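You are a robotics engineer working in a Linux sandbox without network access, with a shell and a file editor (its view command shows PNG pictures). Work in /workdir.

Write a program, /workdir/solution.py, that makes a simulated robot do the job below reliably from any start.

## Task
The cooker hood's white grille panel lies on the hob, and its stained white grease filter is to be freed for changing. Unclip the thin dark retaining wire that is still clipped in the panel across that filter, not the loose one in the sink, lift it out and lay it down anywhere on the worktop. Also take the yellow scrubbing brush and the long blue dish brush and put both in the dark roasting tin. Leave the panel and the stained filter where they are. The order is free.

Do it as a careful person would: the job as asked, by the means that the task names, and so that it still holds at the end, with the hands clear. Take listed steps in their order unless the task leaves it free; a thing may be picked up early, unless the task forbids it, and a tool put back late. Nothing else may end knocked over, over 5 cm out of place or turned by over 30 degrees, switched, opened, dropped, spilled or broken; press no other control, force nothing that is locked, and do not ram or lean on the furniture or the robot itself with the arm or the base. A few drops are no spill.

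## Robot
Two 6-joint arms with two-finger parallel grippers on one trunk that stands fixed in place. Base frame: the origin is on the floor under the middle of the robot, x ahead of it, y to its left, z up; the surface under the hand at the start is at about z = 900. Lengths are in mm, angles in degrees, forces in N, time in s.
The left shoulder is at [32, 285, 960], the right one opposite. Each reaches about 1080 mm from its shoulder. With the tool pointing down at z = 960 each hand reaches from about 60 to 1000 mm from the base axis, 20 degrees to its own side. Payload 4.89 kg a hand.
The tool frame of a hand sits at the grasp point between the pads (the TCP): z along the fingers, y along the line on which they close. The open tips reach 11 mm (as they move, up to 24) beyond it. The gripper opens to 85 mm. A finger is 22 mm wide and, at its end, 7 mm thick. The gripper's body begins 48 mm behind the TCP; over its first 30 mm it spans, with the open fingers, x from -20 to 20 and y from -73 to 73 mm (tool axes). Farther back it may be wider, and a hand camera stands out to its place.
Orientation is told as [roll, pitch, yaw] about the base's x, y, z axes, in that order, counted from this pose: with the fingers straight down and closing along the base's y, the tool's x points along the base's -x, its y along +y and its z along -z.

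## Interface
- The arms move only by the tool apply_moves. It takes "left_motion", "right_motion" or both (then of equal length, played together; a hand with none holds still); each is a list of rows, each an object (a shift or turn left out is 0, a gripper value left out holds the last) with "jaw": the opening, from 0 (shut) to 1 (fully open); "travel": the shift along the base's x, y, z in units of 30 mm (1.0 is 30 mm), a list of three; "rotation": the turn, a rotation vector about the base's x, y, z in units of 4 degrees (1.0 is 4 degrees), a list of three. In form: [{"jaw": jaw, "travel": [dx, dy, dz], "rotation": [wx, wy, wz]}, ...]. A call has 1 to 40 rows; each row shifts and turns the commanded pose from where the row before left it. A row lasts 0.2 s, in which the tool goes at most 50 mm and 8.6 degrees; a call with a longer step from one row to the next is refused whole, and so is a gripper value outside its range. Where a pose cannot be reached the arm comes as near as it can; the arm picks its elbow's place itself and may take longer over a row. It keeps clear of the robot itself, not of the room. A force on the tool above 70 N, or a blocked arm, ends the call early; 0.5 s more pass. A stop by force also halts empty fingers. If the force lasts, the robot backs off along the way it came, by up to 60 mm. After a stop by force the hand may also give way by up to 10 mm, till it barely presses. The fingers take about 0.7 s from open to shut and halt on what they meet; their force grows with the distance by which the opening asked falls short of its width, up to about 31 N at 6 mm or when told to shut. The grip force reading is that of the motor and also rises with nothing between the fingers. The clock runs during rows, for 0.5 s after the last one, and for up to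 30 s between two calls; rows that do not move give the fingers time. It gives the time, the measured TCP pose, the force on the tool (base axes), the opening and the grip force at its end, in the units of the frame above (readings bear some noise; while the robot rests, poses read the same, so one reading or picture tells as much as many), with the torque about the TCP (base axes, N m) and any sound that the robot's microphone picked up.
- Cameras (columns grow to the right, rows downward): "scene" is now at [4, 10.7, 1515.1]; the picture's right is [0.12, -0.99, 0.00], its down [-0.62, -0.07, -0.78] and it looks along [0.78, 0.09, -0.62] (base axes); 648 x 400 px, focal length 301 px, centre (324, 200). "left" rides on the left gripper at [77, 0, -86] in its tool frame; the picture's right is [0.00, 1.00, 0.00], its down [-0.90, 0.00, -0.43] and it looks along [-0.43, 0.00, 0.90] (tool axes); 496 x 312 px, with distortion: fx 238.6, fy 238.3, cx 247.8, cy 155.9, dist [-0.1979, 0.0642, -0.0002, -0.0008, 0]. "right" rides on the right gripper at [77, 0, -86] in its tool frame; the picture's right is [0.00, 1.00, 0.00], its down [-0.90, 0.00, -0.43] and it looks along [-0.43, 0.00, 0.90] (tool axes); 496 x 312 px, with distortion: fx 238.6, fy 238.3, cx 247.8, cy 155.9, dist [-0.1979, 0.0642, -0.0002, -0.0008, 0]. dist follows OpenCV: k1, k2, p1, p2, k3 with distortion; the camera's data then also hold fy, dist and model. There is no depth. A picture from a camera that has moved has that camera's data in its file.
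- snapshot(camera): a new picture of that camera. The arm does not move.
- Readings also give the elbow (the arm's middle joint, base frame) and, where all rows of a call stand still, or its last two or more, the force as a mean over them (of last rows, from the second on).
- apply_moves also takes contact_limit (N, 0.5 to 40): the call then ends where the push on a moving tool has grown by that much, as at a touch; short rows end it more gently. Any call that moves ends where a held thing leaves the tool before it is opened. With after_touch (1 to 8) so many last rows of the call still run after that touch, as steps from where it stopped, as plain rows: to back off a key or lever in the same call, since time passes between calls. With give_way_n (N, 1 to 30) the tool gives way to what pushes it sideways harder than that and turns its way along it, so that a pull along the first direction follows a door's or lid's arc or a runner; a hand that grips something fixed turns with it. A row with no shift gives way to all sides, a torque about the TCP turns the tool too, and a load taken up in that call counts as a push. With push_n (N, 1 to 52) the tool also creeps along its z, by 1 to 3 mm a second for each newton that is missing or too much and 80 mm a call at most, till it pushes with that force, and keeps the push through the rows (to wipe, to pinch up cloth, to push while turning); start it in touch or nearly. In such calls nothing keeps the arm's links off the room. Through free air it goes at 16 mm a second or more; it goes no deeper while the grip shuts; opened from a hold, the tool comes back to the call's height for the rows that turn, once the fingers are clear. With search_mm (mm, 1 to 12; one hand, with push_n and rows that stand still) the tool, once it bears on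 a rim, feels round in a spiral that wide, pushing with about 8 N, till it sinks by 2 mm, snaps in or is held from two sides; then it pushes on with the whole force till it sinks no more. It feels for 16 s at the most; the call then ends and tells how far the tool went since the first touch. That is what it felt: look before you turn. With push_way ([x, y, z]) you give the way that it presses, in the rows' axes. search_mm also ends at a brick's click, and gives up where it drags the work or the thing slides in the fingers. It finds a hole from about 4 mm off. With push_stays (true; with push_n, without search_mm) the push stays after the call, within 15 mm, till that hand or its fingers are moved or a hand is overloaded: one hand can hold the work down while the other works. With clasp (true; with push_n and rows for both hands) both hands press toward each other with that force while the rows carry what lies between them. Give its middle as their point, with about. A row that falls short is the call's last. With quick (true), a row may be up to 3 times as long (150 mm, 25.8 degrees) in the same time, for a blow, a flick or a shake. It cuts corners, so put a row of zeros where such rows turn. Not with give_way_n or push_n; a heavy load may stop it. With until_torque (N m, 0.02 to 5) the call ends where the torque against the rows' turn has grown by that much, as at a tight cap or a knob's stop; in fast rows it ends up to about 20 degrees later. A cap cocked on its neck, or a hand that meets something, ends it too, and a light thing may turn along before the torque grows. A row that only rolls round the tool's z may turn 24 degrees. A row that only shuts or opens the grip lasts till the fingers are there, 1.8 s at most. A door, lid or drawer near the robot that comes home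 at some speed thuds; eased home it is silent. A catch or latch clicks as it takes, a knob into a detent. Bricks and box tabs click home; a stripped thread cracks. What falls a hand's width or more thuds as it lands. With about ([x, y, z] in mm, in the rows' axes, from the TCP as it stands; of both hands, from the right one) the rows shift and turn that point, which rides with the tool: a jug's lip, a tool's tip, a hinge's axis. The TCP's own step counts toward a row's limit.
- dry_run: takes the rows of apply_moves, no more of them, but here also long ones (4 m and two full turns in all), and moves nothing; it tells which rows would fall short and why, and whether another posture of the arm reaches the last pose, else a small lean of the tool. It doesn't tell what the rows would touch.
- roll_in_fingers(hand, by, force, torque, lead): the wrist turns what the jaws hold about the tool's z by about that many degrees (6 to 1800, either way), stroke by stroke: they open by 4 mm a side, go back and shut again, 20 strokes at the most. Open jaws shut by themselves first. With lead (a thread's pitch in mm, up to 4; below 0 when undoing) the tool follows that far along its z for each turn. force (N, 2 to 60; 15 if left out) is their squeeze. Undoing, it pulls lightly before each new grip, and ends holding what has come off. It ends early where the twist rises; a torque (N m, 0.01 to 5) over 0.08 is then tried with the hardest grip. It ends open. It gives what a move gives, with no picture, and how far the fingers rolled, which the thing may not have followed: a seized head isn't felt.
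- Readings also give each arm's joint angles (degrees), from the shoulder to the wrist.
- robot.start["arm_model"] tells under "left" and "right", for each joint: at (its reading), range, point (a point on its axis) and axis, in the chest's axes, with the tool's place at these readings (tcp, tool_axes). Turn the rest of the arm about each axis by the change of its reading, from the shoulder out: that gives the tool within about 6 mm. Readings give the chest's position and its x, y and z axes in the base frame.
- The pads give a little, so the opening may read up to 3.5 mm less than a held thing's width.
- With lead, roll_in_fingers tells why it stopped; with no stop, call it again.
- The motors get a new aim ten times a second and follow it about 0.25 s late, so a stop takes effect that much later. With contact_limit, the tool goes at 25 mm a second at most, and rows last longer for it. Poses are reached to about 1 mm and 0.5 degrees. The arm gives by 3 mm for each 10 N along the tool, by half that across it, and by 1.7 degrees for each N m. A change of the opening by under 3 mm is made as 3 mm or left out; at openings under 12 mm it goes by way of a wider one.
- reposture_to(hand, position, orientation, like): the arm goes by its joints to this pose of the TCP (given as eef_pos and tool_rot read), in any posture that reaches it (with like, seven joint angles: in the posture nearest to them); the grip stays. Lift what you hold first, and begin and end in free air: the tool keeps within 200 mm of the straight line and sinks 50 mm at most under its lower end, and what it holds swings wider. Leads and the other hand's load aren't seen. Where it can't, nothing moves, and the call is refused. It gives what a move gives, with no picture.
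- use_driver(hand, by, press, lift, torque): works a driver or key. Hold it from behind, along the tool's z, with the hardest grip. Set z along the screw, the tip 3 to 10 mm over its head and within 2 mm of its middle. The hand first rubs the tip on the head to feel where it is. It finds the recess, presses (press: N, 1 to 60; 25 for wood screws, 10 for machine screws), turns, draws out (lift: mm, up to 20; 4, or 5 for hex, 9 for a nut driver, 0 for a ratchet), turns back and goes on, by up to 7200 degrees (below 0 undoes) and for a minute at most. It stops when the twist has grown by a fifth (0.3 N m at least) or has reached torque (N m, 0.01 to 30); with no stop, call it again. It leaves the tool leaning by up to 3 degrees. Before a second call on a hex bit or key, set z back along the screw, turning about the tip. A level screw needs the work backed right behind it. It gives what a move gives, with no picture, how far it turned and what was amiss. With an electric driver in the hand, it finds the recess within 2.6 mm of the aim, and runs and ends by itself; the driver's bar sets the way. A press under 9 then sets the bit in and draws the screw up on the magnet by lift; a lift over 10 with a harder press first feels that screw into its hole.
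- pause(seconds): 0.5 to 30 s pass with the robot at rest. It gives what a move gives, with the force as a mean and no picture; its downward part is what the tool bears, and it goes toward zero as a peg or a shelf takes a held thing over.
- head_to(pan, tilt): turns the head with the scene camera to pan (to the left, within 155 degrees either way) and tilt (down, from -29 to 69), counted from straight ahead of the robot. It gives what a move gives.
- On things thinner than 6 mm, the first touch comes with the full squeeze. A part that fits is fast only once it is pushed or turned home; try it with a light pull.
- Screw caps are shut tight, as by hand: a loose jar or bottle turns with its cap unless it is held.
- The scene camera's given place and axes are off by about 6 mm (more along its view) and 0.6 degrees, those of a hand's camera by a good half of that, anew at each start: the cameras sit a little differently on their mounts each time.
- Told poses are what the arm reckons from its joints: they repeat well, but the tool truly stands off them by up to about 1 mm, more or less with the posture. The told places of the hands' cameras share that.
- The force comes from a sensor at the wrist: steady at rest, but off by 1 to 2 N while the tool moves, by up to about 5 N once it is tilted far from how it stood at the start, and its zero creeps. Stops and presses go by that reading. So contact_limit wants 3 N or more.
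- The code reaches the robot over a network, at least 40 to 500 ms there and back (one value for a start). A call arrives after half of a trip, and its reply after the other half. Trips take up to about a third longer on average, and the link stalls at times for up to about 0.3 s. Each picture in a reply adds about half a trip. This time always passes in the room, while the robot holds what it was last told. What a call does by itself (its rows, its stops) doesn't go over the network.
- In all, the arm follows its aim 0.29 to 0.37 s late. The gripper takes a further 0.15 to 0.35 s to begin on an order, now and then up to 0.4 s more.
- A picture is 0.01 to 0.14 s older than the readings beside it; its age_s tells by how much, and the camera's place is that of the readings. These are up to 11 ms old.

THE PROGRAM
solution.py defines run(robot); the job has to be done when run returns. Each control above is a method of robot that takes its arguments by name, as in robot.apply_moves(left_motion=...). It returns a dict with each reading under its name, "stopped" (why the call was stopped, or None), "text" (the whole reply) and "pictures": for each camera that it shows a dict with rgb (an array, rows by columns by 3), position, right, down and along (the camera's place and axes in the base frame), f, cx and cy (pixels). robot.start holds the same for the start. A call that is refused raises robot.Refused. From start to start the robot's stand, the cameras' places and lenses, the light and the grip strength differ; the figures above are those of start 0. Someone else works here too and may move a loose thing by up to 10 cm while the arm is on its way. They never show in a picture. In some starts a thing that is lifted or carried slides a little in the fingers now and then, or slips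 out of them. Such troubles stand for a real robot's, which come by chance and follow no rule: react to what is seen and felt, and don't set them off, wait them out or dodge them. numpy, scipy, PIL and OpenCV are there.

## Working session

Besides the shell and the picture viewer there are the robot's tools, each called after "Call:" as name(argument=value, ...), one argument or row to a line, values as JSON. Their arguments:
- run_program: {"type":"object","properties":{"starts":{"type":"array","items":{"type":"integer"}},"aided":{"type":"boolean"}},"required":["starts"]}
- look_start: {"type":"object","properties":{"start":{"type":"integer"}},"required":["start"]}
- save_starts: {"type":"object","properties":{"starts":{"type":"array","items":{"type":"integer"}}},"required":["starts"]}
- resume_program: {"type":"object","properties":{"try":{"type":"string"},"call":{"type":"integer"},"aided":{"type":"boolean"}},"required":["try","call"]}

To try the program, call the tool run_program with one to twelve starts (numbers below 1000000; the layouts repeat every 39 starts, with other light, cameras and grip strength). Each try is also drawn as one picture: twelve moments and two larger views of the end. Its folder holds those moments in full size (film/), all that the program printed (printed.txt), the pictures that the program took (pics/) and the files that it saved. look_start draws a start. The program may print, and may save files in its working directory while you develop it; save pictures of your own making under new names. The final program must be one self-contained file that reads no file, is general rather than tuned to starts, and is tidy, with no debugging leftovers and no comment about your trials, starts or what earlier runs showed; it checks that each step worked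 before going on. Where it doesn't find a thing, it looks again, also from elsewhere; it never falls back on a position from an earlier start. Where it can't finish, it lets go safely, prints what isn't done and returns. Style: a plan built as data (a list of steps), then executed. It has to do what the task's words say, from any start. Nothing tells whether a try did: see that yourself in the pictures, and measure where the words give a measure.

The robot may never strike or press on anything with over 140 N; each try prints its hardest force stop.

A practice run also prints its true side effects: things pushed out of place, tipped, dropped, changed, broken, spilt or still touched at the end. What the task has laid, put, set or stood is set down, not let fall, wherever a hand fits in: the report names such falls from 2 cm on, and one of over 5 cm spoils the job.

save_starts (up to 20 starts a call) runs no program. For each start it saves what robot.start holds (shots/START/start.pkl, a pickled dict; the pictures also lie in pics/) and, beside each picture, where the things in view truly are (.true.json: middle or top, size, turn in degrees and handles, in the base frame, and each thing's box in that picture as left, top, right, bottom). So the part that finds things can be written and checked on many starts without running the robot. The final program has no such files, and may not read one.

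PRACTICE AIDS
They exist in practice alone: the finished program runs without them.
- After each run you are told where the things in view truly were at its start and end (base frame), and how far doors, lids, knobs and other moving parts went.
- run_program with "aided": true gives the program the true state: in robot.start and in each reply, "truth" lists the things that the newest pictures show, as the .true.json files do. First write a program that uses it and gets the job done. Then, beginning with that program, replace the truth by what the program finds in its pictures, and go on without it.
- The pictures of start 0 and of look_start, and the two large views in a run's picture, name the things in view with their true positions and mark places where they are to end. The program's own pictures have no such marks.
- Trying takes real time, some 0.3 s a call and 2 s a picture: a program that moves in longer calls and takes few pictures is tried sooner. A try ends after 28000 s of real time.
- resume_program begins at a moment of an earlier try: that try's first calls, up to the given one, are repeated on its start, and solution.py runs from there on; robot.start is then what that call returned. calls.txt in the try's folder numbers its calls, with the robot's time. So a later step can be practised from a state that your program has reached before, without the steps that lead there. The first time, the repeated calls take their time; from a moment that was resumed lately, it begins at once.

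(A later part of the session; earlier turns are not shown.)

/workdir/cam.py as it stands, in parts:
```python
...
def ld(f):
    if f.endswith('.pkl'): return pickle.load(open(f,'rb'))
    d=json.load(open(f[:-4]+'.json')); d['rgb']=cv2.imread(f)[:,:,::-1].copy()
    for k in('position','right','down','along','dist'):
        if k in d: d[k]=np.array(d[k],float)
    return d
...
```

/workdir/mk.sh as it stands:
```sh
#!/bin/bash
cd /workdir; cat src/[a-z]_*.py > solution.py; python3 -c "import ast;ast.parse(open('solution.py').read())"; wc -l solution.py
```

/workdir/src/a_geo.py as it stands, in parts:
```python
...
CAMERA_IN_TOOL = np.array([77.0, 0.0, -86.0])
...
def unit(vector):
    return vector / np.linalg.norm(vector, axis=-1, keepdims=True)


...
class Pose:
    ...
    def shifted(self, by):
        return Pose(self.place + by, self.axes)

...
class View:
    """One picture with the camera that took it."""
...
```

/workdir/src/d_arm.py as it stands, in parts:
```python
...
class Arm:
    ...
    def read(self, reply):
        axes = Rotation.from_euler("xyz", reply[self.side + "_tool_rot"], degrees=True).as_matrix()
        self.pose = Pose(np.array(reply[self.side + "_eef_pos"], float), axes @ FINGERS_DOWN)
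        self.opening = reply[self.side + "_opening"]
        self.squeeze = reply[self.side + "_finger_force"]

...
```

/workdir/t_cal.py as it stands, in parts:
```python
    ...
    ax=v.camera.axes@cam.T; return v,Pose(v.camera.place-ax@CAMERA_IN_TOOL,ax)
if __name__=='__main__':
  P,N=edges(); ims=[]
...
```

```bash
cd /workdir && cat sm.sh; wc -l runs/019_start26/log.txt; cut -c1-190 runs/019_start26/log.txt | sed -n 1,150p
```

```text
#!/bin/bash
# summary of a run log
for d in "$@"; do echo "== $d"; grep -E "TRUE|fit |PRINT|wire |grip |place|spot|miss|side|head error|TIN|stopped|heard|Trace|Error" $d/log.txt | sed -E 's/\.0([],\)])/\1/g; s/ l\[[^]]*\]//; s/stopped in row ([0-9]+) \((left|right) hand\): the force on the tool chan.*/TOUCH\1/; s/\[[0-9]+, [0-9]+, [0-9]+, [0-9]+[0-9, ]*\]//; s/^ +//' | cut -c1-${W:-190}; done
555 runs/019_start26/log.txt
   STEP find_filter_and_tin
l t2.8 [ 289.4  469.3 1319.6] l[-0.1 -0.1] tw-0 F[ 0.2 -0.2  0.6] o85.2 0.1   
r t4.5 [ 330.4 -339.4 1320. ] l[ 0.3 -0.1] tw0 F[ 0.1 -0.1 -1. ] o85.2 0.1   
   PIC 1 scene TRUE scrubbing brush ([837.0, -120.0, 991.0], 0.0, 0) TRUE roasting tin ([505.0, 200.0, 932.0], -90.0, 0) TRUE dish brush ([917.0, -167.0, 990.0], -92.0, 10)
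   tin score 0.82 [503. 206. 900.]
   STEP true_head_camera
r t10.3 [ 443.5  205.7 1241.8] l[-0.4 -8.8] tw0 F[-0.5 -0.8  0.1] o85.2 0.0   
   PIC 2 right
   fingers 0.42 [-2.  -1.   5.5]
   tin score 0.71 [506. 200. 900.]
r t14.6 [ 330.2 -339.6 1319.4] l[ 0.4 -0. ] tw0 F[ 0.3  0.4 -0.6] o85.2 0.1   
   PIC 3 scene
   tin score 0.87 [504. 204. 900.]
   head error [-3.  6.  0.]
   PIC 4 scene
   tin score 0.87 [507. 198. 900.]
r t20.2 [ 850.3 -132.9 1176.4] l[-13.8 -23.3] tw-30 F[ 0.1 -1.3 -0.8] o85.2 0.0   
   PIC 5 right TRUE retaining wire ([861.0, 147.0, 954.0], -90.0, 0)
   fingers 0.54 [-1.2 -0.2  5.5]
r t24.0 [ 878.1 -218.5 1188.2] l[  8.8 -15.4] tw30 F[-0.5  0.3  0.2] o85.2 0.1   
   PIC 6 right
   fingers 0.5 [-1.6 -0.6  6.4]
   fit dish brush 0.21 [ 915.2 -172.6  991.4] [ 3.1 -8.  86.9] 954.8
   STEP locate_other_brush
r t28.2 [ 330.7 -339.5 1319. ] l[ 0.  -0.4] tw0 F[ 0.1  0.  -0.6] o85.2 0.0   
   PIC 7 scene
   tin score 0.87 [507. 198. 900.]
r t32.5 [ 789.6  -81.8 1189.5] l[ -9.  -15.3] tw-30 F[-0.9 -0.9 -0.1] o85.2 0.1   
   PIC 8 right
   fingers 0.36 [-2.4 -1.   5.8]
r t35.5 [ 809.5 -140.3 1194.8] l[  6.2 -10.3] tw30 F[-0.6  0.9 -0.4] o85.2 0.1   
   PIC 9 right
   fingers 0.58 [-1.8 -0.8  6.5]
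   fit scrubbing brush 0.18 [ 834.8 -120.3  991.8] [0.1 0.  0. ] 949.76
   STEP reach_for_brush
   grip (-18, 0, 27) [ 914.9 -183.2  995.2] [ 2.6 -8.6  0. ] 85.93
r t39.1 [ 902.6 -187.9 1073.5] l[ 2.5 -8.8] tw86 F[-0.8  0.1  0. ] o38.4 0.1   
   PIC 10 right
   fit dish brush 0.31 [ 915.5 -173.5  990.8] [ 2.4 -8.1 87.1] 954.02
r t40.4 [ 906.5 -187.1 1053.4] l[ 3.  -8.5] tw86 F[-0.5 -0.1  0.1] o38.4 0.0   
r t45.5 [ 914.5 -183.8  994.2] l[ 2.5 -8.6] tw86 F[0.1 0.8 0.1] o38.4 0.0 {'contact_limit': 3.5}  
   STEP grip_brush
   PIC 11 right
   fit dish brush 0.35 [ 915.5 -173.7  990.7] [ 1.4 -8.2 87.2] 953.78
r t47.2 [ 914.6 -183.9  994.5] l[ 2.4 -8.6] tw86 F[0.  0.5 0.5] o18.0 29.7   
   STEP carry_brush
   PIC 12 scene TRUE scrubbing brush ([836.0, -120.0, 991.0], 0.0, 0) TRUE dish brush ([916.0, -167.0, 990.0], -93.0, 10)
   tin score 0.87 [507. 201. 900.]
   place [559.4 177.9 931. ] [-5.9 -9.6  0. ] 86.2 [1083, 1084, 1084, 1094, 1097, 1097, 1097, 1095, 1094, 1093, 1044, 1030, 1029, 1028, 1026, 1025, 1024, 1024]
r t50.6 [ 890.8 -159.4 1083.1] l[ 2.4 -8.5] tw86 F[-0.5 -0.2 -0.9] o0.0 24.5  stopped in row 11 (right hand): the held thing left the tool; the comm 
   PRINT put the dish brush in the tin: it slipped out of the fingers
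r t55.5 [ 330.6 -339.8 1318.9] l[ 0.1 -0.1] tw-0 F[ 0.1 -0.3 -0.7] o0.0 24.5   
   PIC 13 scene TRUE scrubbing brush ([837.0, -118.0, 991.0], 2.0, 0) TRUE dish brush ([935.0, -106.0, 961.0], -86.0, 140)
   tin score 0.87 [507. 198. 900.]
r t60.7 [ 796.2   10.8 1163.5] l[-16.4 -28.3] tw-30 F[ 0.  -1.2 -0.5] o85.2 0.0   
   PIC 14 right
   fingers 0.4 [-1.8 -0.8  6.5]
r t63.7 [ 833.1  -92.9 1185. ] l[ 10.6 -18.5] tw30 F[-1.   1.3  0.5] o85.2 0.1   
   PIC 15 right
   fingers 0.49 [-1.8 -0.8  6.5]
   fit dish brush 0.88 [ 942.2 -103.3  948.4] [-15.2 -17.  107.5] 894.88
   STEP locate_other_brush
r t68.7 [ 330.4 -340.7 1319.4] l[0.1 0.2] tw-0 F[ 0.1  0.3 -0.6] o85.2 0.1   
   PIC 16 scene
   tin score 0.87 [507. 198. 900.]
r t73.1 [ 792.1  -80.3 1188.4] l[ -9.1 -15.5] tw-30 F[-0.1 -0.7 -1.3] o85.2 0.1   
   PIC 17 right
   fingers 0.4 [-1.8 -0.8  6.5]
r t76.9 [ 809.3 -140.  1194.4] l[  6.1 -10.4] tw30 F[-0.9  0.6  0. ] o85.2 0.0   
   PIC 18 right
   fingers 0.58 [-1.8 -0.8  6.5]
   fit scrubbing brush 0.14 [ 834.4 -118.6  993. ] [ 0.7 -0.9  2.1] 949.85
   STEP reach_for_brush
   grip (-40, 0, 30) [ 950.1 -135.4  946.6] [29.6 -4.9  0. ] -73.4
r t82.8 [ 942.9 -173.9 1017.6] l[29.8 -5. ] tw-74 F[-0.8  1.6  1.4] o37.6 0.0   
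   PIC 19 right
   fit dish brush 0.91 [ 941.7 -104.6  949.7] [-16.8 -11.7 103.3] 904.75
r t84.1 [ 942.  -166.4 1001.8] l[29.3 -5. ] tw-73 F[-0.9  1.4  1.3] o37.6 0.0   
r t86.7 [ 944.4 -152.3  976.8] l[29.3 -5. ] tw-74 F[-0.5  1.1  1.7] o37.6 0.1 {'contact_limit': 3.5} stopped in row 10 (right hand): the force on the tool changed by as mu 
   PRINT put the dish brush in the tin: the fingers met something above the dish brush
r t87.9 [ 944.2 -152.3  976.8] l[29.3 -4.7] tw-73 F[-0.2  1.5  1. ] o53.6 0.1   
r t89.4 [ 938.8 -186.2 1037.5] l[30.1 -6.3] tw-73 F[-0.5  1.1  0.1] o53.6 0.0   
r t94.5 [ 330.5 -340.5 1319.5] l[ 0.2 -0.3] tw-0 F[ 0.2  0.3 -0.2] o53.6 0.0   
   PIC 20 scene TRUE scrubbing brush ([836.0, -119.0, 991.0], 2.0, 0) TRUE dish brush ([931.0, -108.0, 961.0], -88.0, 140)
   tin score 0.87 [507. 198. 900.]
r t99.8 [ 794.2    9.4 1164.7] l[-16.5 -28.1] tw-30 F[ 0.3 -1.1 -0.8] o85.2 0.1   
   PIC 21 right
   fingers 0.35 [-1.8 -0.8  6.5]
r t102.7 [ 831.   -92.9 1183.6] l[ 10.9 -18.1] tw30 F[-0.7  0.7  0.1] o85.2 0.0   
   PIC 22 right
   fingers 0.5 [-1.8 -0.8  6.5]
   fit dish brush 1.2 [938.4 -98.6 947.2] [107.  -16.1 103.9] 900.54
   STEP locate_other_brush
r t107.0 [ 329.9 -340.  1319.3] l[-0.  -0.3] tw-0 F[ 0.1  0.2 -0.4] o85.2 0.1   
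   PIC 23 scene
   tin score 0.87 [507. 198. 900.]
r t111.4 [ 790.4  -80.2 1189.3] l[ -8.8 -15.1] tw-30 F[-0.2 -0.4 -0.8] o85.2 0.1   
   PIC 24 right
   fingers 0.39 [-1.8 -0.8  6.5]
r t114.3 [ 810.2 -139.  1194.6] l[  6.2 -10.6] tw30 F[-0.4  0.5  0.1] o85.2 0.1   
   PIC 25 right
   fingers 0.59 [-2.3 -0.3  6.7]
   fit scrubbing brush 0.17 [ 834.5 -118.6  992.7] [ 0.5 -1.1  1.6] 949.43
   STEP reach_for_brush
   grip (-40, 0, 30) [ 953.2 -125.9  936. ] [38.5 -6.4  0. ] -75.55
r t120.8 [ 943.7 -175.3  998.8] l[38.7 -6.5] tw-76 F[-1.2  1.7  2. ] o37.6 0.1   
   PIC 26 right TRUE dish brush ([934.0, -111.0, 961.0], -87.0, 141)
   fit dish brush 1.15 [ 939.2 -108.   949.7] [143.    1.2  95.6] 933.79
r t122.2 [ 938.3 -194.3 1012.7] l[38.3 -6.1] tw-75 F[-1.8  1.9  1.1] o37.6 0.1   
r t123.4 [ 939.2 -193.2 1010.5] l[38.2 -6. ] tw-75 F[-0.9  1.8  1. ] o37.6 0.0 {'contact_limit': 3.5} stopped in row 3 (right hand): the force on the tool changed by as muc 
   PRINT put the dish brush in the tin: the fingers met something above the dish brush
r t124.7 [ 939.1 -193.3 1010.7] l[38.2 -6. ] tw-75 F[-1.2  2.   1.3] o53.6 0.1   
r t126.2 [ 932.1 -236.4 1065.6] l[38.3 -6.1] tw-75 F[-1.1  2.   1.1] o53.6 0.1   
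r t131.1 [ 330.2 -340.2 1318.3] l[ 0.4 -0.1] tw-0 F[ 0.   0.4 -0.8] o53.6 0.1   
   PIC 27 scene TRUE dish brush ([934.0, -116.0, 961.0], -86.0, 141)
   tin score 0.87 [507. 198. 900.]
r t135.3 [ 794.5    1.4 1164.1] l[-16.6 -28.1] tw-30 F[ 0.1 -1.2 -0.3] o85.2 0.0   
   PIC 28 right
   fingers 0.34 [-2.  -0.6  6.6]
r t138.3 [ 841.   -94.9 1187.3] l[  9.2 -15.7] tw30 F[-0.8  0.4  0. ] o85.2 0.1   
   PIC 29 right
   fingers 0.52 [-2.2 -0.5  6.8]
   fit dish brush 0.93 [ 939.3 -112.4  951.1] [ -7.6 -18.3 106.9] 896.02
   STEP locate_other_brush
r t142.6 [ 329.1 -338.8 1319.4] l[ 0.1 -0.1] tw-0 F[ 0.4  0.  -0.2] o85.2 0.1   
   PIC 30 scene
   tin score 0.87 [507. 198. 900.]
r t147.7 [ 789.2  -81.9 1189.3] l[ -9.1 -15.4] tw-30 F[-0.2 -0.2 -0.3] o85.2 0.1   
   PIC 31 right
   fingers 0.39 [-2.  -0.6  6.6]
r t151.5 [ 810.3 -137.8 1193.5] l[  5.8 -10.4] tw30 F[-0.9  0.2  0.2] o85.2 0.2   
   PIC 32 right
   fingers 0.56 [-2.  -0.6  6.6]
   fit scrubbing brush 0.14 [ 834.  -118.7  993. ] [ 0.4 -0.5  1.5] 950.37
   STEP reach_for_brush
   grip (-40, 0, 30) [ 947.9 -144.3  948.7] [11.5 -9.6  0. ] -76.17
r t157.5 [ 933.8 -159.8 1027. ] l[11.5 -9.6] tw-76 F[-0.6  0.5  0.4] o36.4 0.0   
   PIC 33 right
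   fit dish brush 1.01 [ 942.  -118.   949.4] [-19.2 -13.  104.5] 901.83
r t158.8 [ 937.7 -162.6 1007.2] l[11.5 -9.6] tw-76 F[-0.8  0.7  1. ] o36.4 0.1   
r t161.6 [ 942.8 -155.7  976.2] l[11.5 -9.5] tw-76 F[-0.2  0.6  2.3] o36.4 0.3 {'contact_limit': 3.5} stopped in row 11 (right hand): the force on the tool changed by as mu 
   PRINT put the dish brush in the tin: the fingers met something above the dish brush
r t162.9 [ 943.6 -155.5  976.1] l[11.5 -9.5] tw-76 F[-0.1  0.7  0.4] o52.4 0.0   
r t164.4 [ 932.1 -170.4 1042.7] l[11.4 -9.5] tw-76 F[-0.5  0.9  0.2] o52.4 0.1   
r t169.8 [ 329.3 -340.  1321.3] l[ 0.1 -0. ] tw-0 F[-0.1 -0.1 -0.4] o52.4 0.1   
   PIC 34 scene TRUE scrubbing brush ([836.0, -119.0, 991.0], 1.0, 0) TRUE dish brush ([930.0, -118.0, 961.0], -88.0, 141)
   tin score 0.87 [507. 198. 900.]
r t174.2 [ 802.4   -2.3 1168.3] l[-15.2 -25.7] tw-30 F[ 0.  -0.9 -0.8] o85.2 0.1   
   PIC 35 right
   fingers 0.38 [-2.2 -0.5  6.8]
```

```bash
cd /workdir && ls runs/019_start26/pics | head -40; cat sheet.py; cat dev.py; cat t_f.py; cat t_cal2.py
```

```text
000_left.json
000_left.png
000_right.json
000_right.png
000_scene.json
000_scene.png
005_scene.json
005_scene.png
007_right.json
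007_right.png
010_scene.json
010_scene.png
011_scene.json
011_scene.png
013_right.json
013_right.png
016_right.json
016_right.png
019_scene.json
019_scene.png
021_right.json
021_right.png
024_right.json
024_right.png
026_right.json
026_right.png
030_right.json
030_right.png
032_scene.json
032_scene.png
036_scene.json
036_scene.png
039_right.json
039_right.png
041_right.json
041_right.png
044_scene.json
044_scene.png
046_right.json
046_right.png
import sys,cv2,numpy as np,glob,os
out,cols,k=sys.argv[1],int(sys.argv[2]),float(sys.argv[3])
ims=[]
for f in sys.argv[4:]:
    im=cv2.resize(cv2.imread(f),None,fx=k,fy=k,interpolation=cv2.INTER_CUBIC if k>=1 else cv2.INTER_AREA)
    cv2.putText(im,'/'.join(f.split('/')[-2:])[-34:],(5,15),0,0.5,(0,0,255),1); ims.append(im)
H=max(i.shape[0] for i in ims);W=max(i.shape[1] for i in ims)
rows=-(-len(ims)//cols)
o=np.zeros((rows*H,cols*W,3),np.uint8)
for n,i in enumerate(ims): o[n//cols*H:n//cols*H+i.shape[0],n%cols*W:n%cols*W+i.shape[1]]=i
cv2.imwrite(out,o)
import numpy as np,cv2,glob,re,time,sys,json
np.set_printoptions(precision=1,suppress=True,linewidth=150)
def note(*a): print('  ',*[round(float(x),2) if isinstance(x,(float,np.floating)) else x for x in a])
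for f in sorted(glob.glob('/workdir/src/[a-y]_*.py')): exec(compile(open(f).read(),f,'exec'))
from cam import ld
LAY='ABCABCABCABCABCABCABCBCBCBCBCBCBCBCCCCC'; OFF={'A':(0,0,0),'B':(50,50,0),'C':(0,50,0)}
def overlay(p,v,balls,col=(0,0,255),k=2,im=None):
    if im is None: im=cv2.resize(p['rgb'][:,:,::-1],None,fx=k,fy=k,interpolation=cv2.INTER_CUBIC)
    at,_=v.pixels(balls[:,:3]); m=np.zeros(im.shape[:2],np.uint8)
    for a,b in zip(at,balls): cv2.circle(m,tuple(int(x) for x in ((a+.5)*k-.5)*16),int(16*k*b[3]*v.focal[0]/np.linalg.norm(b[:3]-v.camera.place)),1,-1,shift=4)
    cv2.drawContours(im,cv2.findContours(m,cv2.RETR_LIST,cv2.CHAIN_APPROX_NONE)[0],-1,col,1); return im
def tile(ims,cols,out='v/a.png'):
    H=max(i.shape[0] for i in ims);W=max(i.shape[1] for i in ims); o=np.zeros((-(-len(ims)//cols)*H,cols*W,3),np.uint8)
    for n,i in enumerate(ims): o[n//cols*H:n//cols*H+i.shape[0],n%cols*W:n%cols*W+i.shape[1]]=i
    cv2.imwrite(out,o)
exec(open('dev.py').read())
ims=[]
br=SCRUBBING_BRUSH
for d,fs,true in (('runs/015_start10/pics/',('053','056','058','062'),Pose(np.array([887,-120,949.]),np.eye(3))),):
    ps=[ld(d+f+'_right.png') for f in fs]; vs=[View(p,o) for p,o in zip(ps,(85,85,46,46))]
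    b=fit_brush(br,vs[:3],br.middle(true),true); print(br.middle(true))
    for p,v in zip(ps,vs):
        o=Outline(br,v,true.outward(br.body[::4,:3]),25); m=o.misfit(b.outward(br.body[:,:3]),br.body[:,3]); print(np.minimum(m[:90],10).mean(),np.minimum(m[90:],10).mean())
        im=overlay(p,v,placed(br.body,b),k=2)
        mk=cv2.resize((is_yellow(v)).astype(np.uint8),None,fx=2,fy=2,interpolation=0)
        cv2.drawContours(im,cv2.findContours(mk,cv2.RETR_LIST,1)[0],-1,(255,0,0),1)
        mk=cv2.resize(v.covered.astype(np.uint8),None,fx=2,fy=2,interpolation=0)
        cv2.drawContours(im,cv2.findContours(mk,cv2.RETR_LIST,1)[0],-1,(0,255,0),1); ims.append(im)
tile(ims,2)
exec(open('dev.py').read())
def note(*a): pass
def toolof(p):
    v=View(p,85); cam=np.array([[0,1,0],[-.9,0,-.43],[-.43,0,.9]]).T; cam=unit(cam.T).T
    ax=v.camera.axes@cam.T; return v,Pose(v.camera.place-ax@CAMERA_IN_TOOL,ax)
def cal(fs):
    vt=[toolof(ld(f)) for f in fs]; ms=[finger_match(*x) for x in vt]; m=sum(x for x in ms if x.max()>.2); sh=CAMERA_SHIFTS[m>.97*m.max()].mean(0)
    for v,t in vt: v.camera=v.camera.shifted(t.axes@sh)
    return [v for v,t in vt],sh,[round(float(x.max()),2) for x in ms]
for d in sorted(glob.glob('runs/01[58]_*')):
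    o=np.array(OFF[LAY[int(d.split('start')[1])%39]])
    R=sorted(glob.glob(d+'/pics/*_right.png')); L=sorted(glob.glob(d+'/pics/*_left.png'))
    vs,sh,mx=cal(R[1:6]); tin=find_tin(vs[0],np.array([505,150,900.])+o,39)
    D=fit_brush(DISH_BRUSH,vs[1:3],np.array([930,-230,975.])+o); S=fit_brush(SCRUBBING_BRUSH,vs[3:5],np.array([850,-170,975.])+o)
    vl,sl,ml=cal(L[1:4]); w=find_wire(vl,np.array([860,60,950.])+o)
    print(d[5:],mx,'tin',tin.place[:2]-o[:2],'dish',DISH_BRUSH.middle(D)-o,'scrub',SCRUBBING_BRUSH.middle(S)-o,'wire',w.place-o)
```

```bash
cd /workdir && P=runs/019_start26/pics; python3 sheet.py v/a.png 2 1.8 $P/039_right.png $P/041_right.png $P/052_right.png $P/036_scene.png 2>&1 || ls $P | sed -n 40,70p
```

```text
(no output)
```

View /workdir/v/a.png

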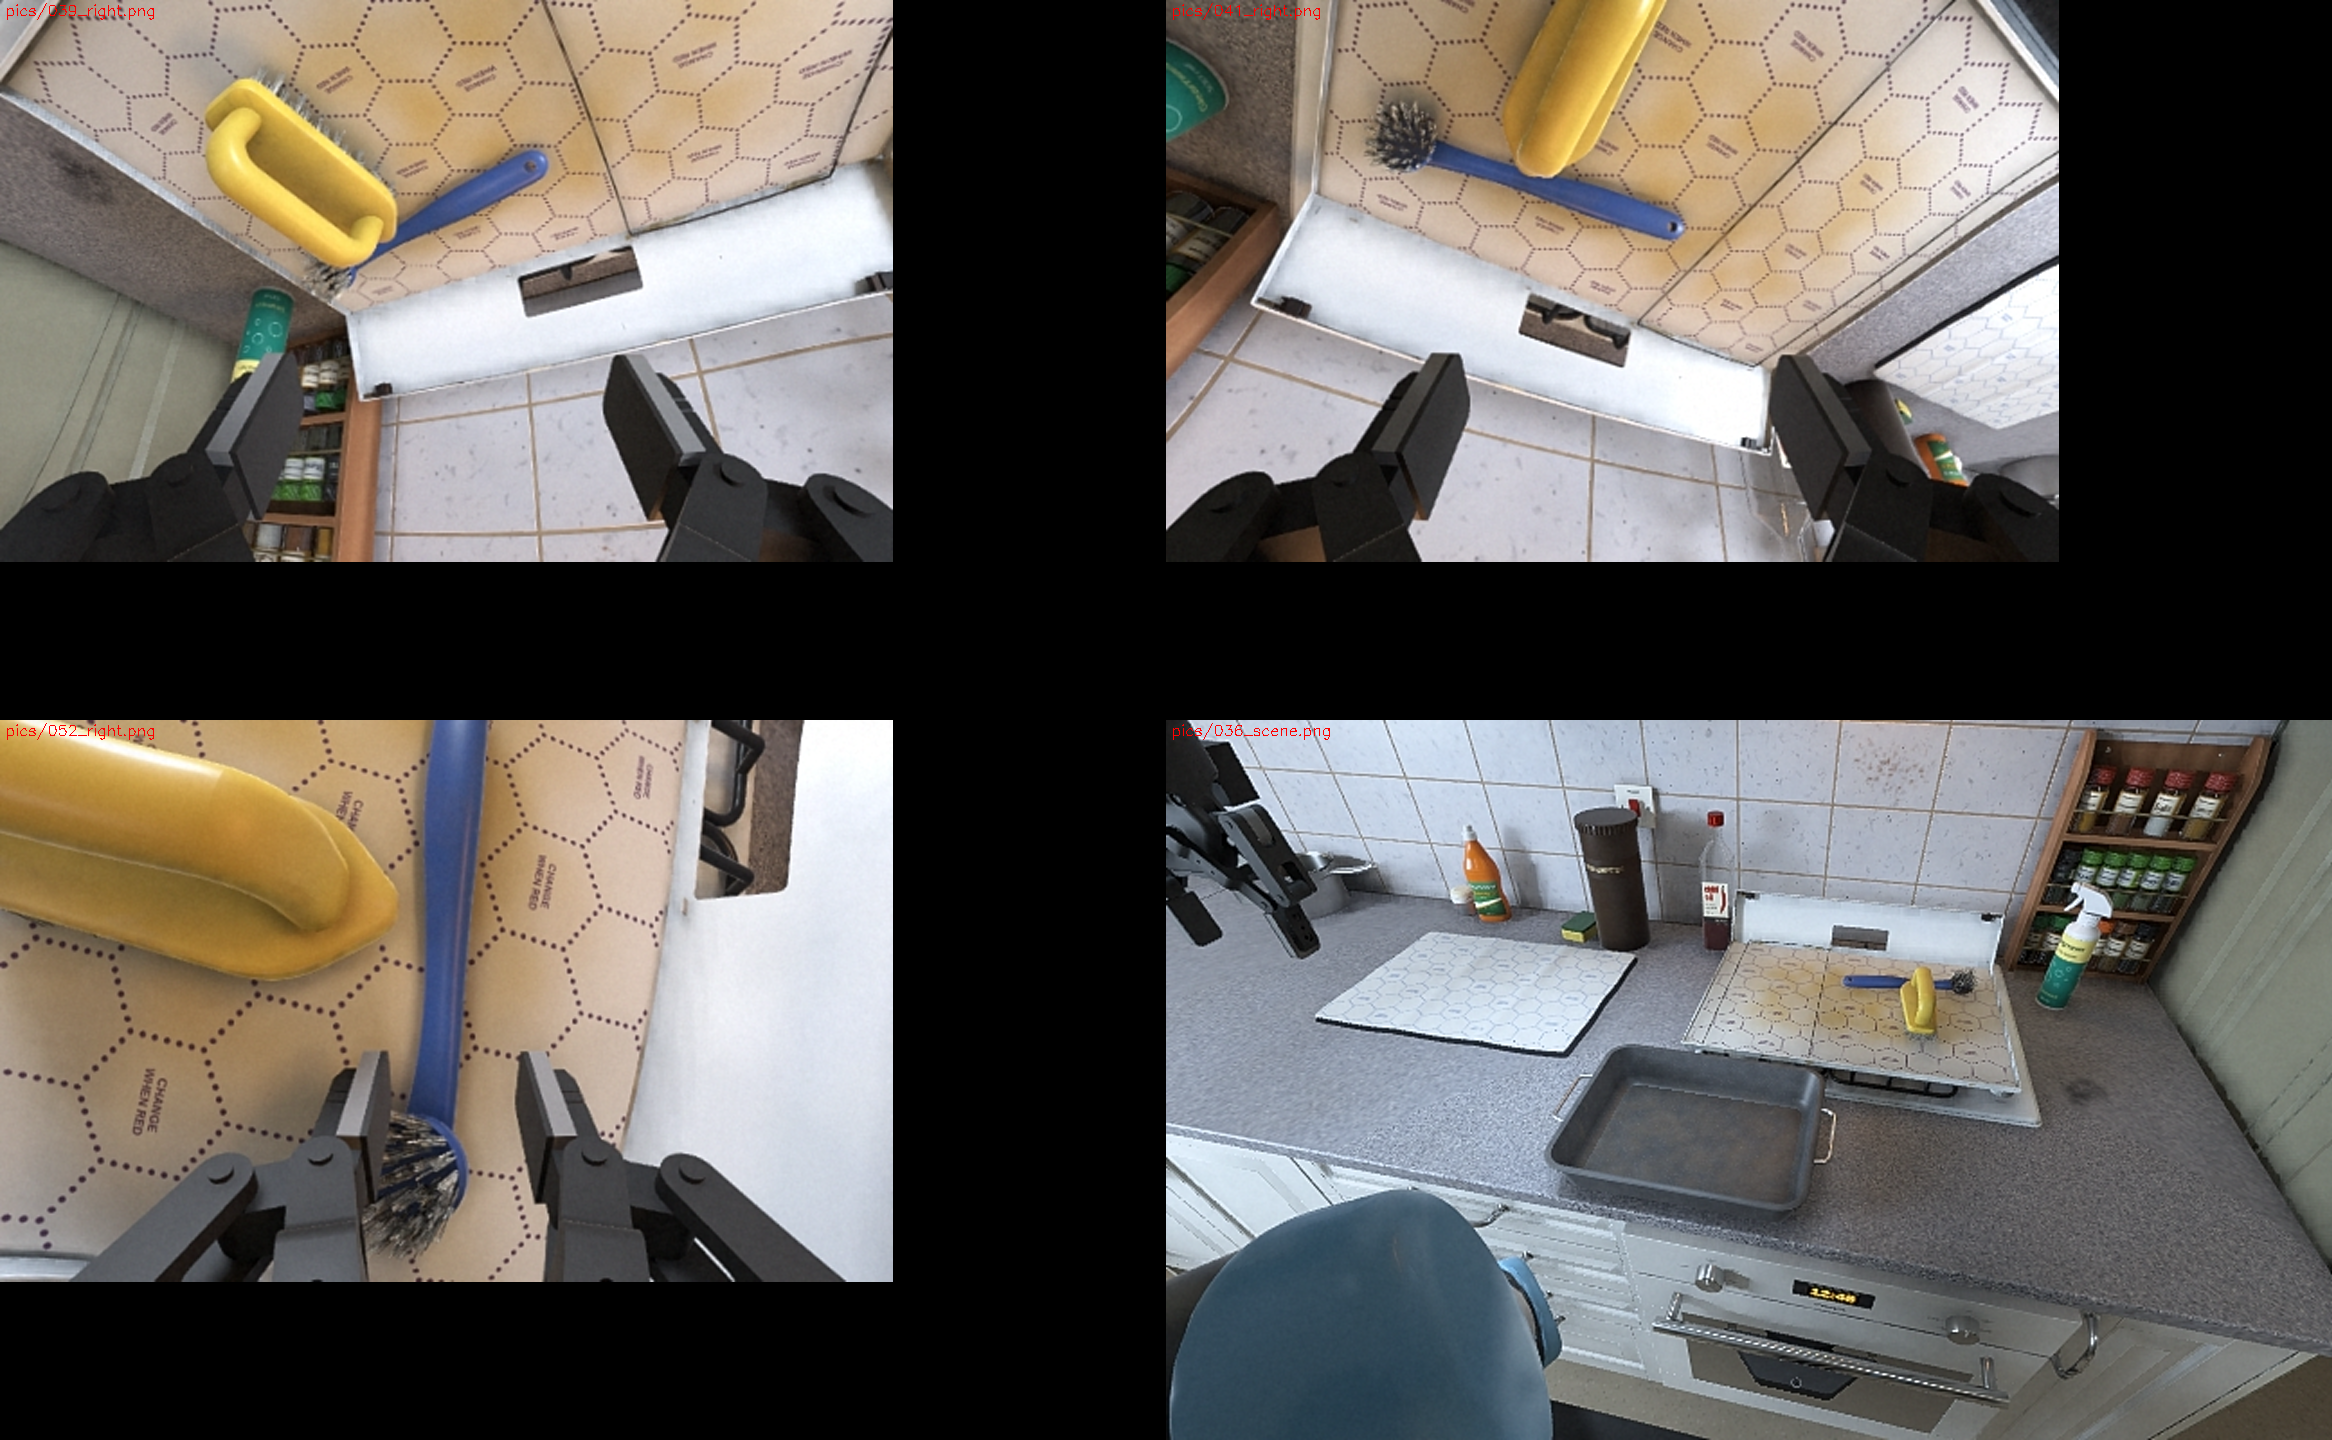

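```bash
cd /workdir && W=150 ./sm.sh runs/019_start26 | grep -v "fit scrub" | sed -n 22,120p
```

```text
PIC 26 right TRUE dish brush ([934, -111, 961], -87, 141)
fit dish brush 1.15 [ 939.2 -108.   949.7] [143.    1.2  95.6] 933.79
r t123.4 [ 939.2 -193.2 1010.5] tw-75 F[-0.9  1.8  1. ] o37.6 0.0 {'contact_limit': 3.5} TOUCH3
PRINT put the dish brush in the tin: the fingers met something above the dish brush
PIC 27 scene TRUE dish brush ([934, -116, 961], -86, 141)
fit dish brush 0.93 [ 939.3 -112.4  951.1] [ -7.6 -18.3 106.9] 896.02
grip (-40, 0, 30) [ 947.9 -144.3  948.7] [11.5 -9.6  0. ] -76.17
fit dish brush 1.01 [ 942.  -118.   949.4] [-19.2 -13.  104.5] 901.83
r t161.6 [ 942.8 -155.7  976.2] tw-76 F[-0.2  0.6  2.3] o36.4 0.3 {'contact_limit': 3.5} TOUCH11
PRINT put the dish brush in the tin: the fingers met something above the dish brush
PIC 34 scene TRUE scrubbing brush ([836, -119, 991], 1, 0) TRUE dish brush ([930, -118, 961], -88, 141)
fit dish brush 1.11 [ 934.1 -115.   952.5] [ -8.4 -19.3 105.8] 895.74
grip (-40, 0, 30) [ 941.9 -147.   949.6] [26.6 -4.6  0. ] -75.64
fit dish brush 1.24 [ 937.2 -117.9  948.9] [ -9.5 -13.2 101. ] 902.46
r t200.5 [ 940.  -164.3  977.4] tw-76 F[-0.7  1.7  2. ] o36.8 0.0 {'contact_limit': 3.5} TOUCH10
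PRINT put the dish brush in the tin: the fingers met something above the dish brush
PIC 41 scene TRUE scrubbing brush ([835, -119, 991], 1, 0) TRUE dish brush ([928, -118, 961], -88, 142)
fit dish brush 1.25 [ 936.4 -110.5  945.5] [112.3 -15.3 102. ] 900.24
grip (-40, 0, 30) [ 950.1 -138.3  934. ] [26.6 -4.7  0. ] -78.54
fit dish brush 1.24 [ 932.1 -115.7  954.2] [141.5   2.1  93.6] 939.42
fit dish brush 1.26 [ 932.5 -117.3  954.2] [145.4   2.6  93.9] 940.96
PIC 49 scene TRUE dish brush ([928, -118, 962], -88, 129)
place [560.3 138.  950.8] [28.7 -8.2  0. ] -85.81 
r t243.6 [ 936.7 -164.6 1012.5] tw-78 F[-1.   1.5  0.7] o0.0 24.2  stopped in row 3 (right hand): the held thing left the tool; the comma 
PRINT put the dish brush in the tin: it slipped out of the fingers
PIC 50 scene TRUE dish brush ([933, -118, 961], -84, 141)
fit dish brush 1.01 [ 936.2 -116.3  954.1] [-11.1 -13.2 105.3] 907.37
grip (-8, 0, 74) [ 828.9 -118.9 1025.5] [-0.5 -3.   0. ] 1.08
r t289.7 [ 789.3  -48.7 1025.2] tw22 F[-0.3 -0.6  0.9] o25.6 29.9 {'contact_limit': 5} TOUCH16
grip (-8, 0, 74) [ 828.9 -118.9 1025.5] [-0.5 -3.   0. ] 1.08
PIC 58 right TRUE scrubbing brush ([795, -46, 991], 22, 0) TRUE dish brush ([932, -118, 961], -84, 140)
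PRINT put the scrubbing brush in the tin: the scrubbing brush is no longer where it was
fit dish brush 0.89 [ 942.3 -116.   947.1] [-39.4  -8.  106.9] 905.52
grip (-8, 0, 74) [ 790.2  -48.2 1025.5] [ 0. -0.  0.] 21.53
PIC 67 scene TRUE scrubbing brush ([795, -46, 991], 21, 0)
place [462.5 196.3 976.5] [ 0.4  1.8 -0. ] 86.77 
PIC 68 scene TRUE scrubbing brush ([461, 202, 1029], 87, 2)
r t345.1 [462.3 195.8 987.6] tw87 F[-0.9 -0.5  0.5] o25.6 29.9 {'contact_limit': 4.5} TOUCH23
PIC 69 scene TRUE scrubbing brush ([461, 202, 947], 87, 2)
PIC 70 scene TRUE scrubbing brush ([460, 202, 946], 87, 0)
fit dish brush 0.88 [ 936.4 -120.7  955.2] [-19.4 -11.  105.6] 910.97
grip (-18, 0, 27) [ 937.6 -131.6  958.1] [  4.  -11.3   0. ] -76.57
fit dish brush 0.95 [ 939.2 -122.2  953.2] [-33.7  -8.3 106.3] 911.67
r t384.6 [ 936.  -133.9  975.6] tw-77 F[-0.7  0.3  0.8] o38.0 0.1 {'contact_limit': 3.5} TOUCH13
PRINT put the dish brush in the tin: the fingers met something above the dish brush
fit dish brush 1.0 [ 934.5 -118.2  960.1] [-62.1  -8.3 111. ] 917.92
grip (-18, 0, 27) [ 933.9 -129.5  961. ] [  4.  -11.3   0. ] -70.74
fit dish brush 1.04 [ 938.7 -120.2  953.9] [-42.   -7.5 107.1] 913.01
r t421.9 [ 934.3 -133.   975.6] tw-71 F[-1.   0.5  1.3] o37.6 0.1 {'contact_limit': 3.5} TOUCH13
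PRINT put the dish brush in the tin: the fingers met something above the dish brush
fit dish brush 0.89 [ 938.7 -120.9  952.6] [-33.3 -10.3 107.5] 907.85
grip (-18, 0, 27) [ 939.2 -131.9  955.1] [  4.  -11.3   0. ] -74.66
fit dish brush 0.94 [ 939.6 -122.6  952.1] [-33.9  -8.7 106.5] 910.0
r t458.8 [ 936.6 -134.9  975.7] tw-75 F[-0.6  0.1  2.2] o38.0 0.2 {'contact_limit': 3.5} TOUCH13
PRINT put the dish brush in the tin: the fingers met something above the dish brush
PIC 91 scene TRUE dish brush ([932, -118, 961], -84, 141)
fit dish brush 0.9 [ 936.3 -120.5  956.4] [-44.6 -10.5 109.6] 910.85
grip (-18, 0, 27) [ 936.4 -131.7  958.2] [  4.  -11.3   0. ] -72.63
fit dish brush 0.92 [ 939.4 -121.8  952.4] [-35.   -8.5 106.6] 910.5
r t497.9 [ 935.  -133.7  975.5] tw-73 F[-0.8 -0.9  1.5] o38.0 0.2 {'contact_limit': 3.5} TOUCH13
PRINT put the dish brush in the tin: the fingers met something above the dish brush
fit dish brush 0.97 [ 936.5 -120.9  957.2] [-57.3  -9.  110.7] 913.91
grip (-18, 0, 27) [ 936.  -132.1  958.5] [  4.  -11.3   0. ] -71.22
fit dish brush 1.02 [ 938.2 -120.9  954.3] [-43.8  -8.  107.7] 912.53
r t534.8 [ 934.8 -134.1  975.7] tw-71 F[-0.6  0.2  1.2] o38.4 0.0 {'contact_limit': 3.5} TOUCH13
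PRINT put the dish brush in the tin: the fingers met something above the dish brush
fit dish brush 0.81 [ 938.7 -120.1  951.4] [-36.9  -9.6 107.5] 907.63
grip (-18, 0, 27) [ 938.9 -131.2  953.9] [  4.  -11.3   0. ] -74.45
fit dish brush 0.88 [ 939.  -122.4  952.2] [-36.3  -7.7 106.3] 911.46
r t572.2 [ 935.5 -135.1  975.8] tw-74 F[-0.5 -0.1  1.2] o38.0 0.1 {'contact_limit': 3.5} TOUCH13
PRINT put the dish brush in the tin: the fingers met something above the dish brush
fit dish brush 0.83 [ 936.1 -119.7  953. ] [-13.4 -11.8 105.1] 908.48
wire 0.84 [858.1 146.8 953.2] [-179.8   -0.9   -0.3]
wire room 0.0 950.01 956.43
miss -0.49 0.94 [823.7 237.  977. ] 0.74
l t615.7 [824.1 237.3 978.9] tw1 F[-0.3  0.6  1.5] o0.0 23.4 {'contact_limit': 3.5} TOUCH22
side [-0.5  0.2 -0.2]
spot [411.5 638.6 924. ] 90.0 [-33.4 -90.5  21.4]
l t623.5 [824.3 236.1 989.1] tw0 F[-0.4  0.1 -0.9] o2.0 24.5 {'contact_limit': 25}  ['heard: pop']
l t642.5 [411.6 639.2 924.2] tw90 F[0.2 1.4 1.3] o2.0 24.0 {'contact_limit': 3.5} TOUCH9
PIC 121 left TRUE retaining wire ([501, 676, 902], 0, 0)
wire 0.69 [500.7 609.2 903.9] [179.9   0.9  90.1]
wire room 0.0 900.83 906.87
PRINT Not done: put the dish brush in the tin
```

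```bash
cd /workdir && cat scen.py; cat mk_test.py; cat ed.py; cat cam.py | head -30
```

```text
_run2=run
def run(robot):
    name=min(SCEN.items(),key=lambda kv:abs(kv[0]-robot.start['left_eef_pos'][0]))[1]; print('SCENARIO',name)
    fired=[]
    def hook(step,fn,brush=None):
        def new(job,*a):
            if not fired and (brush is None or a[0] is brush):
                fired.append(1); note('SCENARIO',name); return fn(job,*a)
            return step(job,*a)
        new.__name__=step.__name__
        for i,t in enumerate(PLAN): PLAN[i]=Task(t.goal,t.is_done,tuple(new if s is step else s for s in t.steps),t.things)
    def drop(arm):
        arm.holding=False; arm.set_opening(70); arm.send([{'jaw':.8}]*5); arm.move(arm.within_reach(arm.pose.shifted(60*UP))); raise Setback('test drop')
    def put(shift,yaw=0,roll=0,up=90):
        def fn(job,brush):
            arm=job.right; p=arm.pose; lengthwise=p.bearing(job.held).axes[:,0]
            R=turn(UP,yaw)@turn(lengthwise,roll)
            a=arm.within_reach(p.shifted(up*UP)); arm.move(a,step=15)
            arm.move(Pose(np.r_[p.place[:2]+shift[:2],a.place[2]],R@p.axes),step=20)
            arm.move(Pose(p.place+shift,R@p.axes),step=5,feel=5)
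            drop(arm)
        return fn
    def stale(shift,yaw=0):
        def fn(job,brush):
            P=job.brushes[brush]; V=list(job.views[brush])
            Job.reach_for_brush(job,brush); Job.grip_brush(job,brush)
            with suppress(Setback): put(shift,yaw,up=70)(job,brush)
            job.brushes[brush]=P; job.views[brush]=V; note('STALE')
            Job.reach_for_brush(job,brush)
        return fn
    def wire_drop(way):
        def fn(job):
            arm=job.left; p=arm.pose
            arm.move(p.shifted(14*UP),step=1.5)
            for d,yaw in way: arm.move(Pose(p.place+d,turn(UP,yaw)@p.axes),step=14)
            drop(arm)
        return fn
    def tin_move(shift,yaw):
        def fn(job,brush):
            arm=job.left; t=job.tin; s=np.sign(t.axes[1,0])
            g=Pose(t.outward([s*163,0,TIN_HEIGHT-4]),tool_axes(heading_of(s*t.axes[:,0])-90))
            arm.travel(g.shifted(70*UP),50); arm.move(g,step=8,feel=8); arm.set_opening(0)
            e=Pose(t.place+shift,turn(UP,yaw)@t.axes)
            arm.move(arm.pose.carried(t,e),step=6); arm.set_opening(45); arm.move(arm.pose.shifted(90*UP)); arm.rest()
            Job.set_brush_down(job,brush) if False else None
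        return fn
    D,S=DISH_BRUSH,SCRUBBING_BRUSH; A=np.array
    if name=='dish_side': hook(Job.carry_brush,put(A([-90,190,0]),-40,55),D)
    if name=='dish_side2': hook(Job.carry_brush,put(A([-130,-70,20]),-70,-50,110),D)
    if name=='dish_edge': hook(Job.carry_brush,put(A([-240,120,70]),0,0),D)
    if name=='dish_rim': hook(Job.carry_brush,put(A([-320,210,30]),0,0),D)
    if name=='dish_worktop': hook(Job.carry_brush,put(A([-380,60,0]),-30,0),D)
    if name=='scrub_side': hook(Job.carry_brush,put(A([-20,60,10]),20,55,60),S)
    if name=='scrub_side2': hook(Job.carry_brush,put(A([0,0,10]),-30,-55,60),S)
    if name=='scrub_edge': hook(Job.carry_brush,put(A([-170,60,45]),30,0,45),S)
    if name=='scrub_rim': hook(Job.carry_brush,put(A([-270,180,45]),60,0,45),S)
    if name=='scrub_stale': hook(Job.reach_for_brush,stale(A([-40,70,-6]),20),S)
    if name=='scrub_stale2': hook(Job.reach_for_brush,stale(A([0,-18,-6])),S)
    if name=='dish_stale': hook(Job.reach_for_brush,stale(A([60,-10,-30]),-10),D)
    if name=='wire_low': hook(Job.unclip_wire,wire_drop([(A([0,0,40]),0)]))
    if name=='wire_top': hook(Job.unclip_wire,wire_drop([(A([0,0,185]),0)]))
    if name=='wire_way': hook(Job.unclip_wire,wire_drop([(A([0,0,185]),0),(A([-130,130,210]),30)]))
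    if name=='wire_far': hook(Job.unclip_wire,wire_drop([(A([0,0,185]),0),(A([-200,280,210]),70)]))
    if name.startswith('tin'):
        mv=tin_move(*{'tin1':(A([0,90,0]),0),'tin2':(A([-25,-80,0]),8),'tin3':(A([10,70,0]),-10)}[name])
        def fn(job,brush):
            hv=job.head_view; n=[]
            def hv2():
                v=hv()
                if not n: n.append(1); mv(job,brush)
                return v
            job.head_view=hv2; Job.carry_brush(job,brush)
        hook(Job.carry_brush,fn,S if name=='tin3' else D)
    _run2(robot)
import sys,pickle,subprocess
# usage: mk_test.py start:scenario ...
m={}
for a in sys.argv[1:]:
    s,n=a.split(':'); m[round(pickle.load(open(f'shots/{s}/start.pkl','rb'))['left_eef_pos'][0],1)]=n
subprocess.run('./mk.sh')
open('solution.py','a').write(f'\nSCEN={m}\n'+open('scen.py').read())
def sub(f,a,b,c=1):
    f='/workdir/src/'+f; s=open(f).read(); assert s.count(a)>=1,(f,a); open(f,'w').write(s.replace(a,b) if c==0 else s.replace(a,b,c))
def cut(f,a,b,new):
    f='/workdir/src/'+f; s=open(f).read(); i=s.index(a); j=s.index(b,i) if b else len(s); open(f,'w').write(s[:i]+new+s[j:])
import numpy as np, cv2, pickle, json
def ld(f):
    if f.endswith('.pkl'): return pickle.load(open(f,'rb'))
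    d=json.load(open(f[:-4]+'.json')); d['rgb']=cv2.imread(f)[:,:,::-1].copy()
    for k in('position','right','down','along','dist'):
        if k in d: d[k]=np.array(d[k],float)
    return d
def proj(p,P):
    P=np.asarray(P,float)-p['position']
    z=P@p['along']; x=P@p['right']/z; y=P@p['down']/z
    if 'dist' in p:
        k1,k2,p1,p2,k3=p['dist']; r=x*x+y*y; f=1+r*(k1+r*(k2+r*k3))
        x,y=x*f+2*p1*x*y+p2*(r+2*x*x),y*f+p1*(r+2*y*y)+2*p2*x*y
    return np.stack([p['cx']+p['f']*x,p['cy']+p.get('fy',p['f'])*y],-1)
def ray(p,uv):
    uv=np.asarray(uv,float).reshape(-1,2)
    K=np.array([[p['f'],0,p['cx']],[0,p.get('fy',p['f']),p['cy']],[0,0,1]])
    n=cv2.undistortPointsIter(uv[:,None],K,np.array(p.get('dist',np.zeros(5)),float),None,None,(3,40,1e-8))[:,0]
    return n[:,:1]*p['right']+n[:,1:]*p['down']+p['along']
def onz(p,uv,z):
    r=ray(p,uv); return p['position']+r*((z-p['position'][2])/r[:,2:])
def tri(obs):
    A=np.zeros((3,3));b=np.zeros(3)
    for p,uv in obs:
        r=ray(p,uv)[0]; r/=np.linalg.norm(r); M=np.eye(3)-np.outer(r,r); A+=M; b+=M@p['position']
    return np.linalg.solve(A,b)
def ortho(p,x0,x1,y0,y1,z,s):
    X,Y=np.meshgrid(np.arange(x1,x0,-s),np.arange(y1,y0,-s),indexing='ij')
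    uv=proj(p,np.stack([X,Y,np.full_like(X,z)],-1)).astype(np.float32)
    return cv2.remap(p['rgb'],uv[...,0],uv[...,1],cv2.INTER_CUBIC)
```

```bash
cd /workdir && cat > cases.py <<'E'
exec(open('dev.py').read())
import ast,os
def toolof(p):
    v=View(p,85); cam=np.array([[0,1,0],[-.9,0,-.43],[-.43,0,.9]]).T; cam=unit(cam.T).T
    ax=v.camera.axes@cam.T; return Pose(v.camera.place-ax@CAMERA_IN_TOOL,ax)
def cases(d):
    """yield (brush name, [(file, opening, shift)], truth) for each locate + follow sequence"""
    files=sorted(f for f in glob.glob(d+'/pics/*.png') if not os.path.basename(f).startswith('000'))
    truth={}; op=85; shift=np.zeros(3); pics=[]; last={}; step=''; out=[]; since=0
    for l in open(d+'/log.txt'):
        if l.startswith('r t'): op=float(re.search(r' o(-?[\d.]+) ',l)[1])
        m=re.match(r'\s+PIC (\d+) (\w+)',l)
        if m:
            for n,t in re.findall(r'TRUE ([a-z ]+) (\(\[.*?\], .*?\))',l): truth[n]=ast.literal_eval(t)
            if m[2]=='right': pics.append([files[int(m[1])-1],op,shift]); side='r'
            else: side=m[2]
        m=re.match(r'\s+fingers \S+ \[(.*)\]',l)
        if m and side=='right' or m and side=='r':
            shift=np.array(m[1].split(),float); pics[-1][2]=shift
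            if len(pics)>1: pics[-2][2]=shift
        m=re.match(r'\s+fit ([a-z ]+) [\d.]+ ',l)
        if m:
            n=m[1]
            if pics[-1][1]>80: last[n]=dict(name=n,pics=pics[-2:],truth=[truth.get(n)],run=d); out.append(last[n])
            else: last[n]['pics'].append(pics[-1]); last[n]['truth'].append(truth.get(n))
    return out
def views_of(c):
    ps=[ld(f) for f,_,_ in c['pics']]; vs=[]
    for p,(f,o,s) in zip(ps,c['pics']):
        v=View(p,o); v.camera=v.camera.shifted(toolof(p).axes@s); vs.append(v)
    return ps,vs
def all_cases():
    C=[]; seen=set()
    for d in sorted(glob.glob('runs/01[3-9]_*')+glob.glob('runs/02*')):
        if not os.path.exists(d+'/log.txt'): continue
        try: cs=cases(d)
        except Exception as e: print(d,repr(e)); continue
        C+=[c for c in cs if c['truth'][0]]
    return C
if __name__=='__main__':
    C=all_cases(); print(len(C))
    for i,c in enumerate(C):
        t=c['truth'][0]
        if t[2]>12: print(i,c['run'],c['name'],len(c['pics']),t)
E
python3 cases.py; nproc
```

```text
195
127 runs/019_start20 dish brush 4 ([692.0, -34.0, 972.0], -89.0, 13)
145 runs/019_start22 scrubbing brush 4 ([609.0, -5.0, 962.0], 61.0, 71)
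147 runs/019_start22 scrubbing brush 2 ([460.0, 198.0, 930.0], 88.0, 106)
168 runs/019_start26 dish brush 3 ([935.0, -106.0, 961.0], -86.0, 140)
170 runs/019_start26 dish brush 3 ([931.0, -108.0, 961.0], -88.0, 140)
172 runs/019_start26 dish brush 3 ([934.0, -116.0, 961.0], -86.0, 141)
174 runs/019_start26 dish brush 3 ([930.0, -118.0, 961.0], -88.0, 141)
176 runs/019_start26 dish brush 4 ([928.0, -118.0, 961.0], -88.0, 142)
178 runs/019_start26 dish brush 2 ([933.0, -118.0, 961.0], -84.0, 141)
181 runs/019_start26 dish brush 2 ([932.0, -118.0, 961.0], -84.0, 140)
183 runs/019_start26 dish brush 3 ([932.0, -118.0, 961.0], -84.0, 140)
184 runs/019_start26 dish brush 3 ([932.0, -118.0, 961.0], -84.0, 140)
186 runs/019_start26 dish brush 3 ([932.0, -118.0, 961.0], -84.0, 140)
188 runs/019_start26 dish brush 3 ([932.0, -118.0, 961.0], -84.0, 141)
190 runs/019_start26 dish brush 3 ([932.0, -118.0, 961.0], -84.0, 141)
192 runs/019_start26 dish brush 3 ([932.0, -118.0, 961.0], -84.0, 141)
194 runs/019_start26 dish brush 2 ([932.0, -118.0, 961.0], -84.0, 141)
2
```

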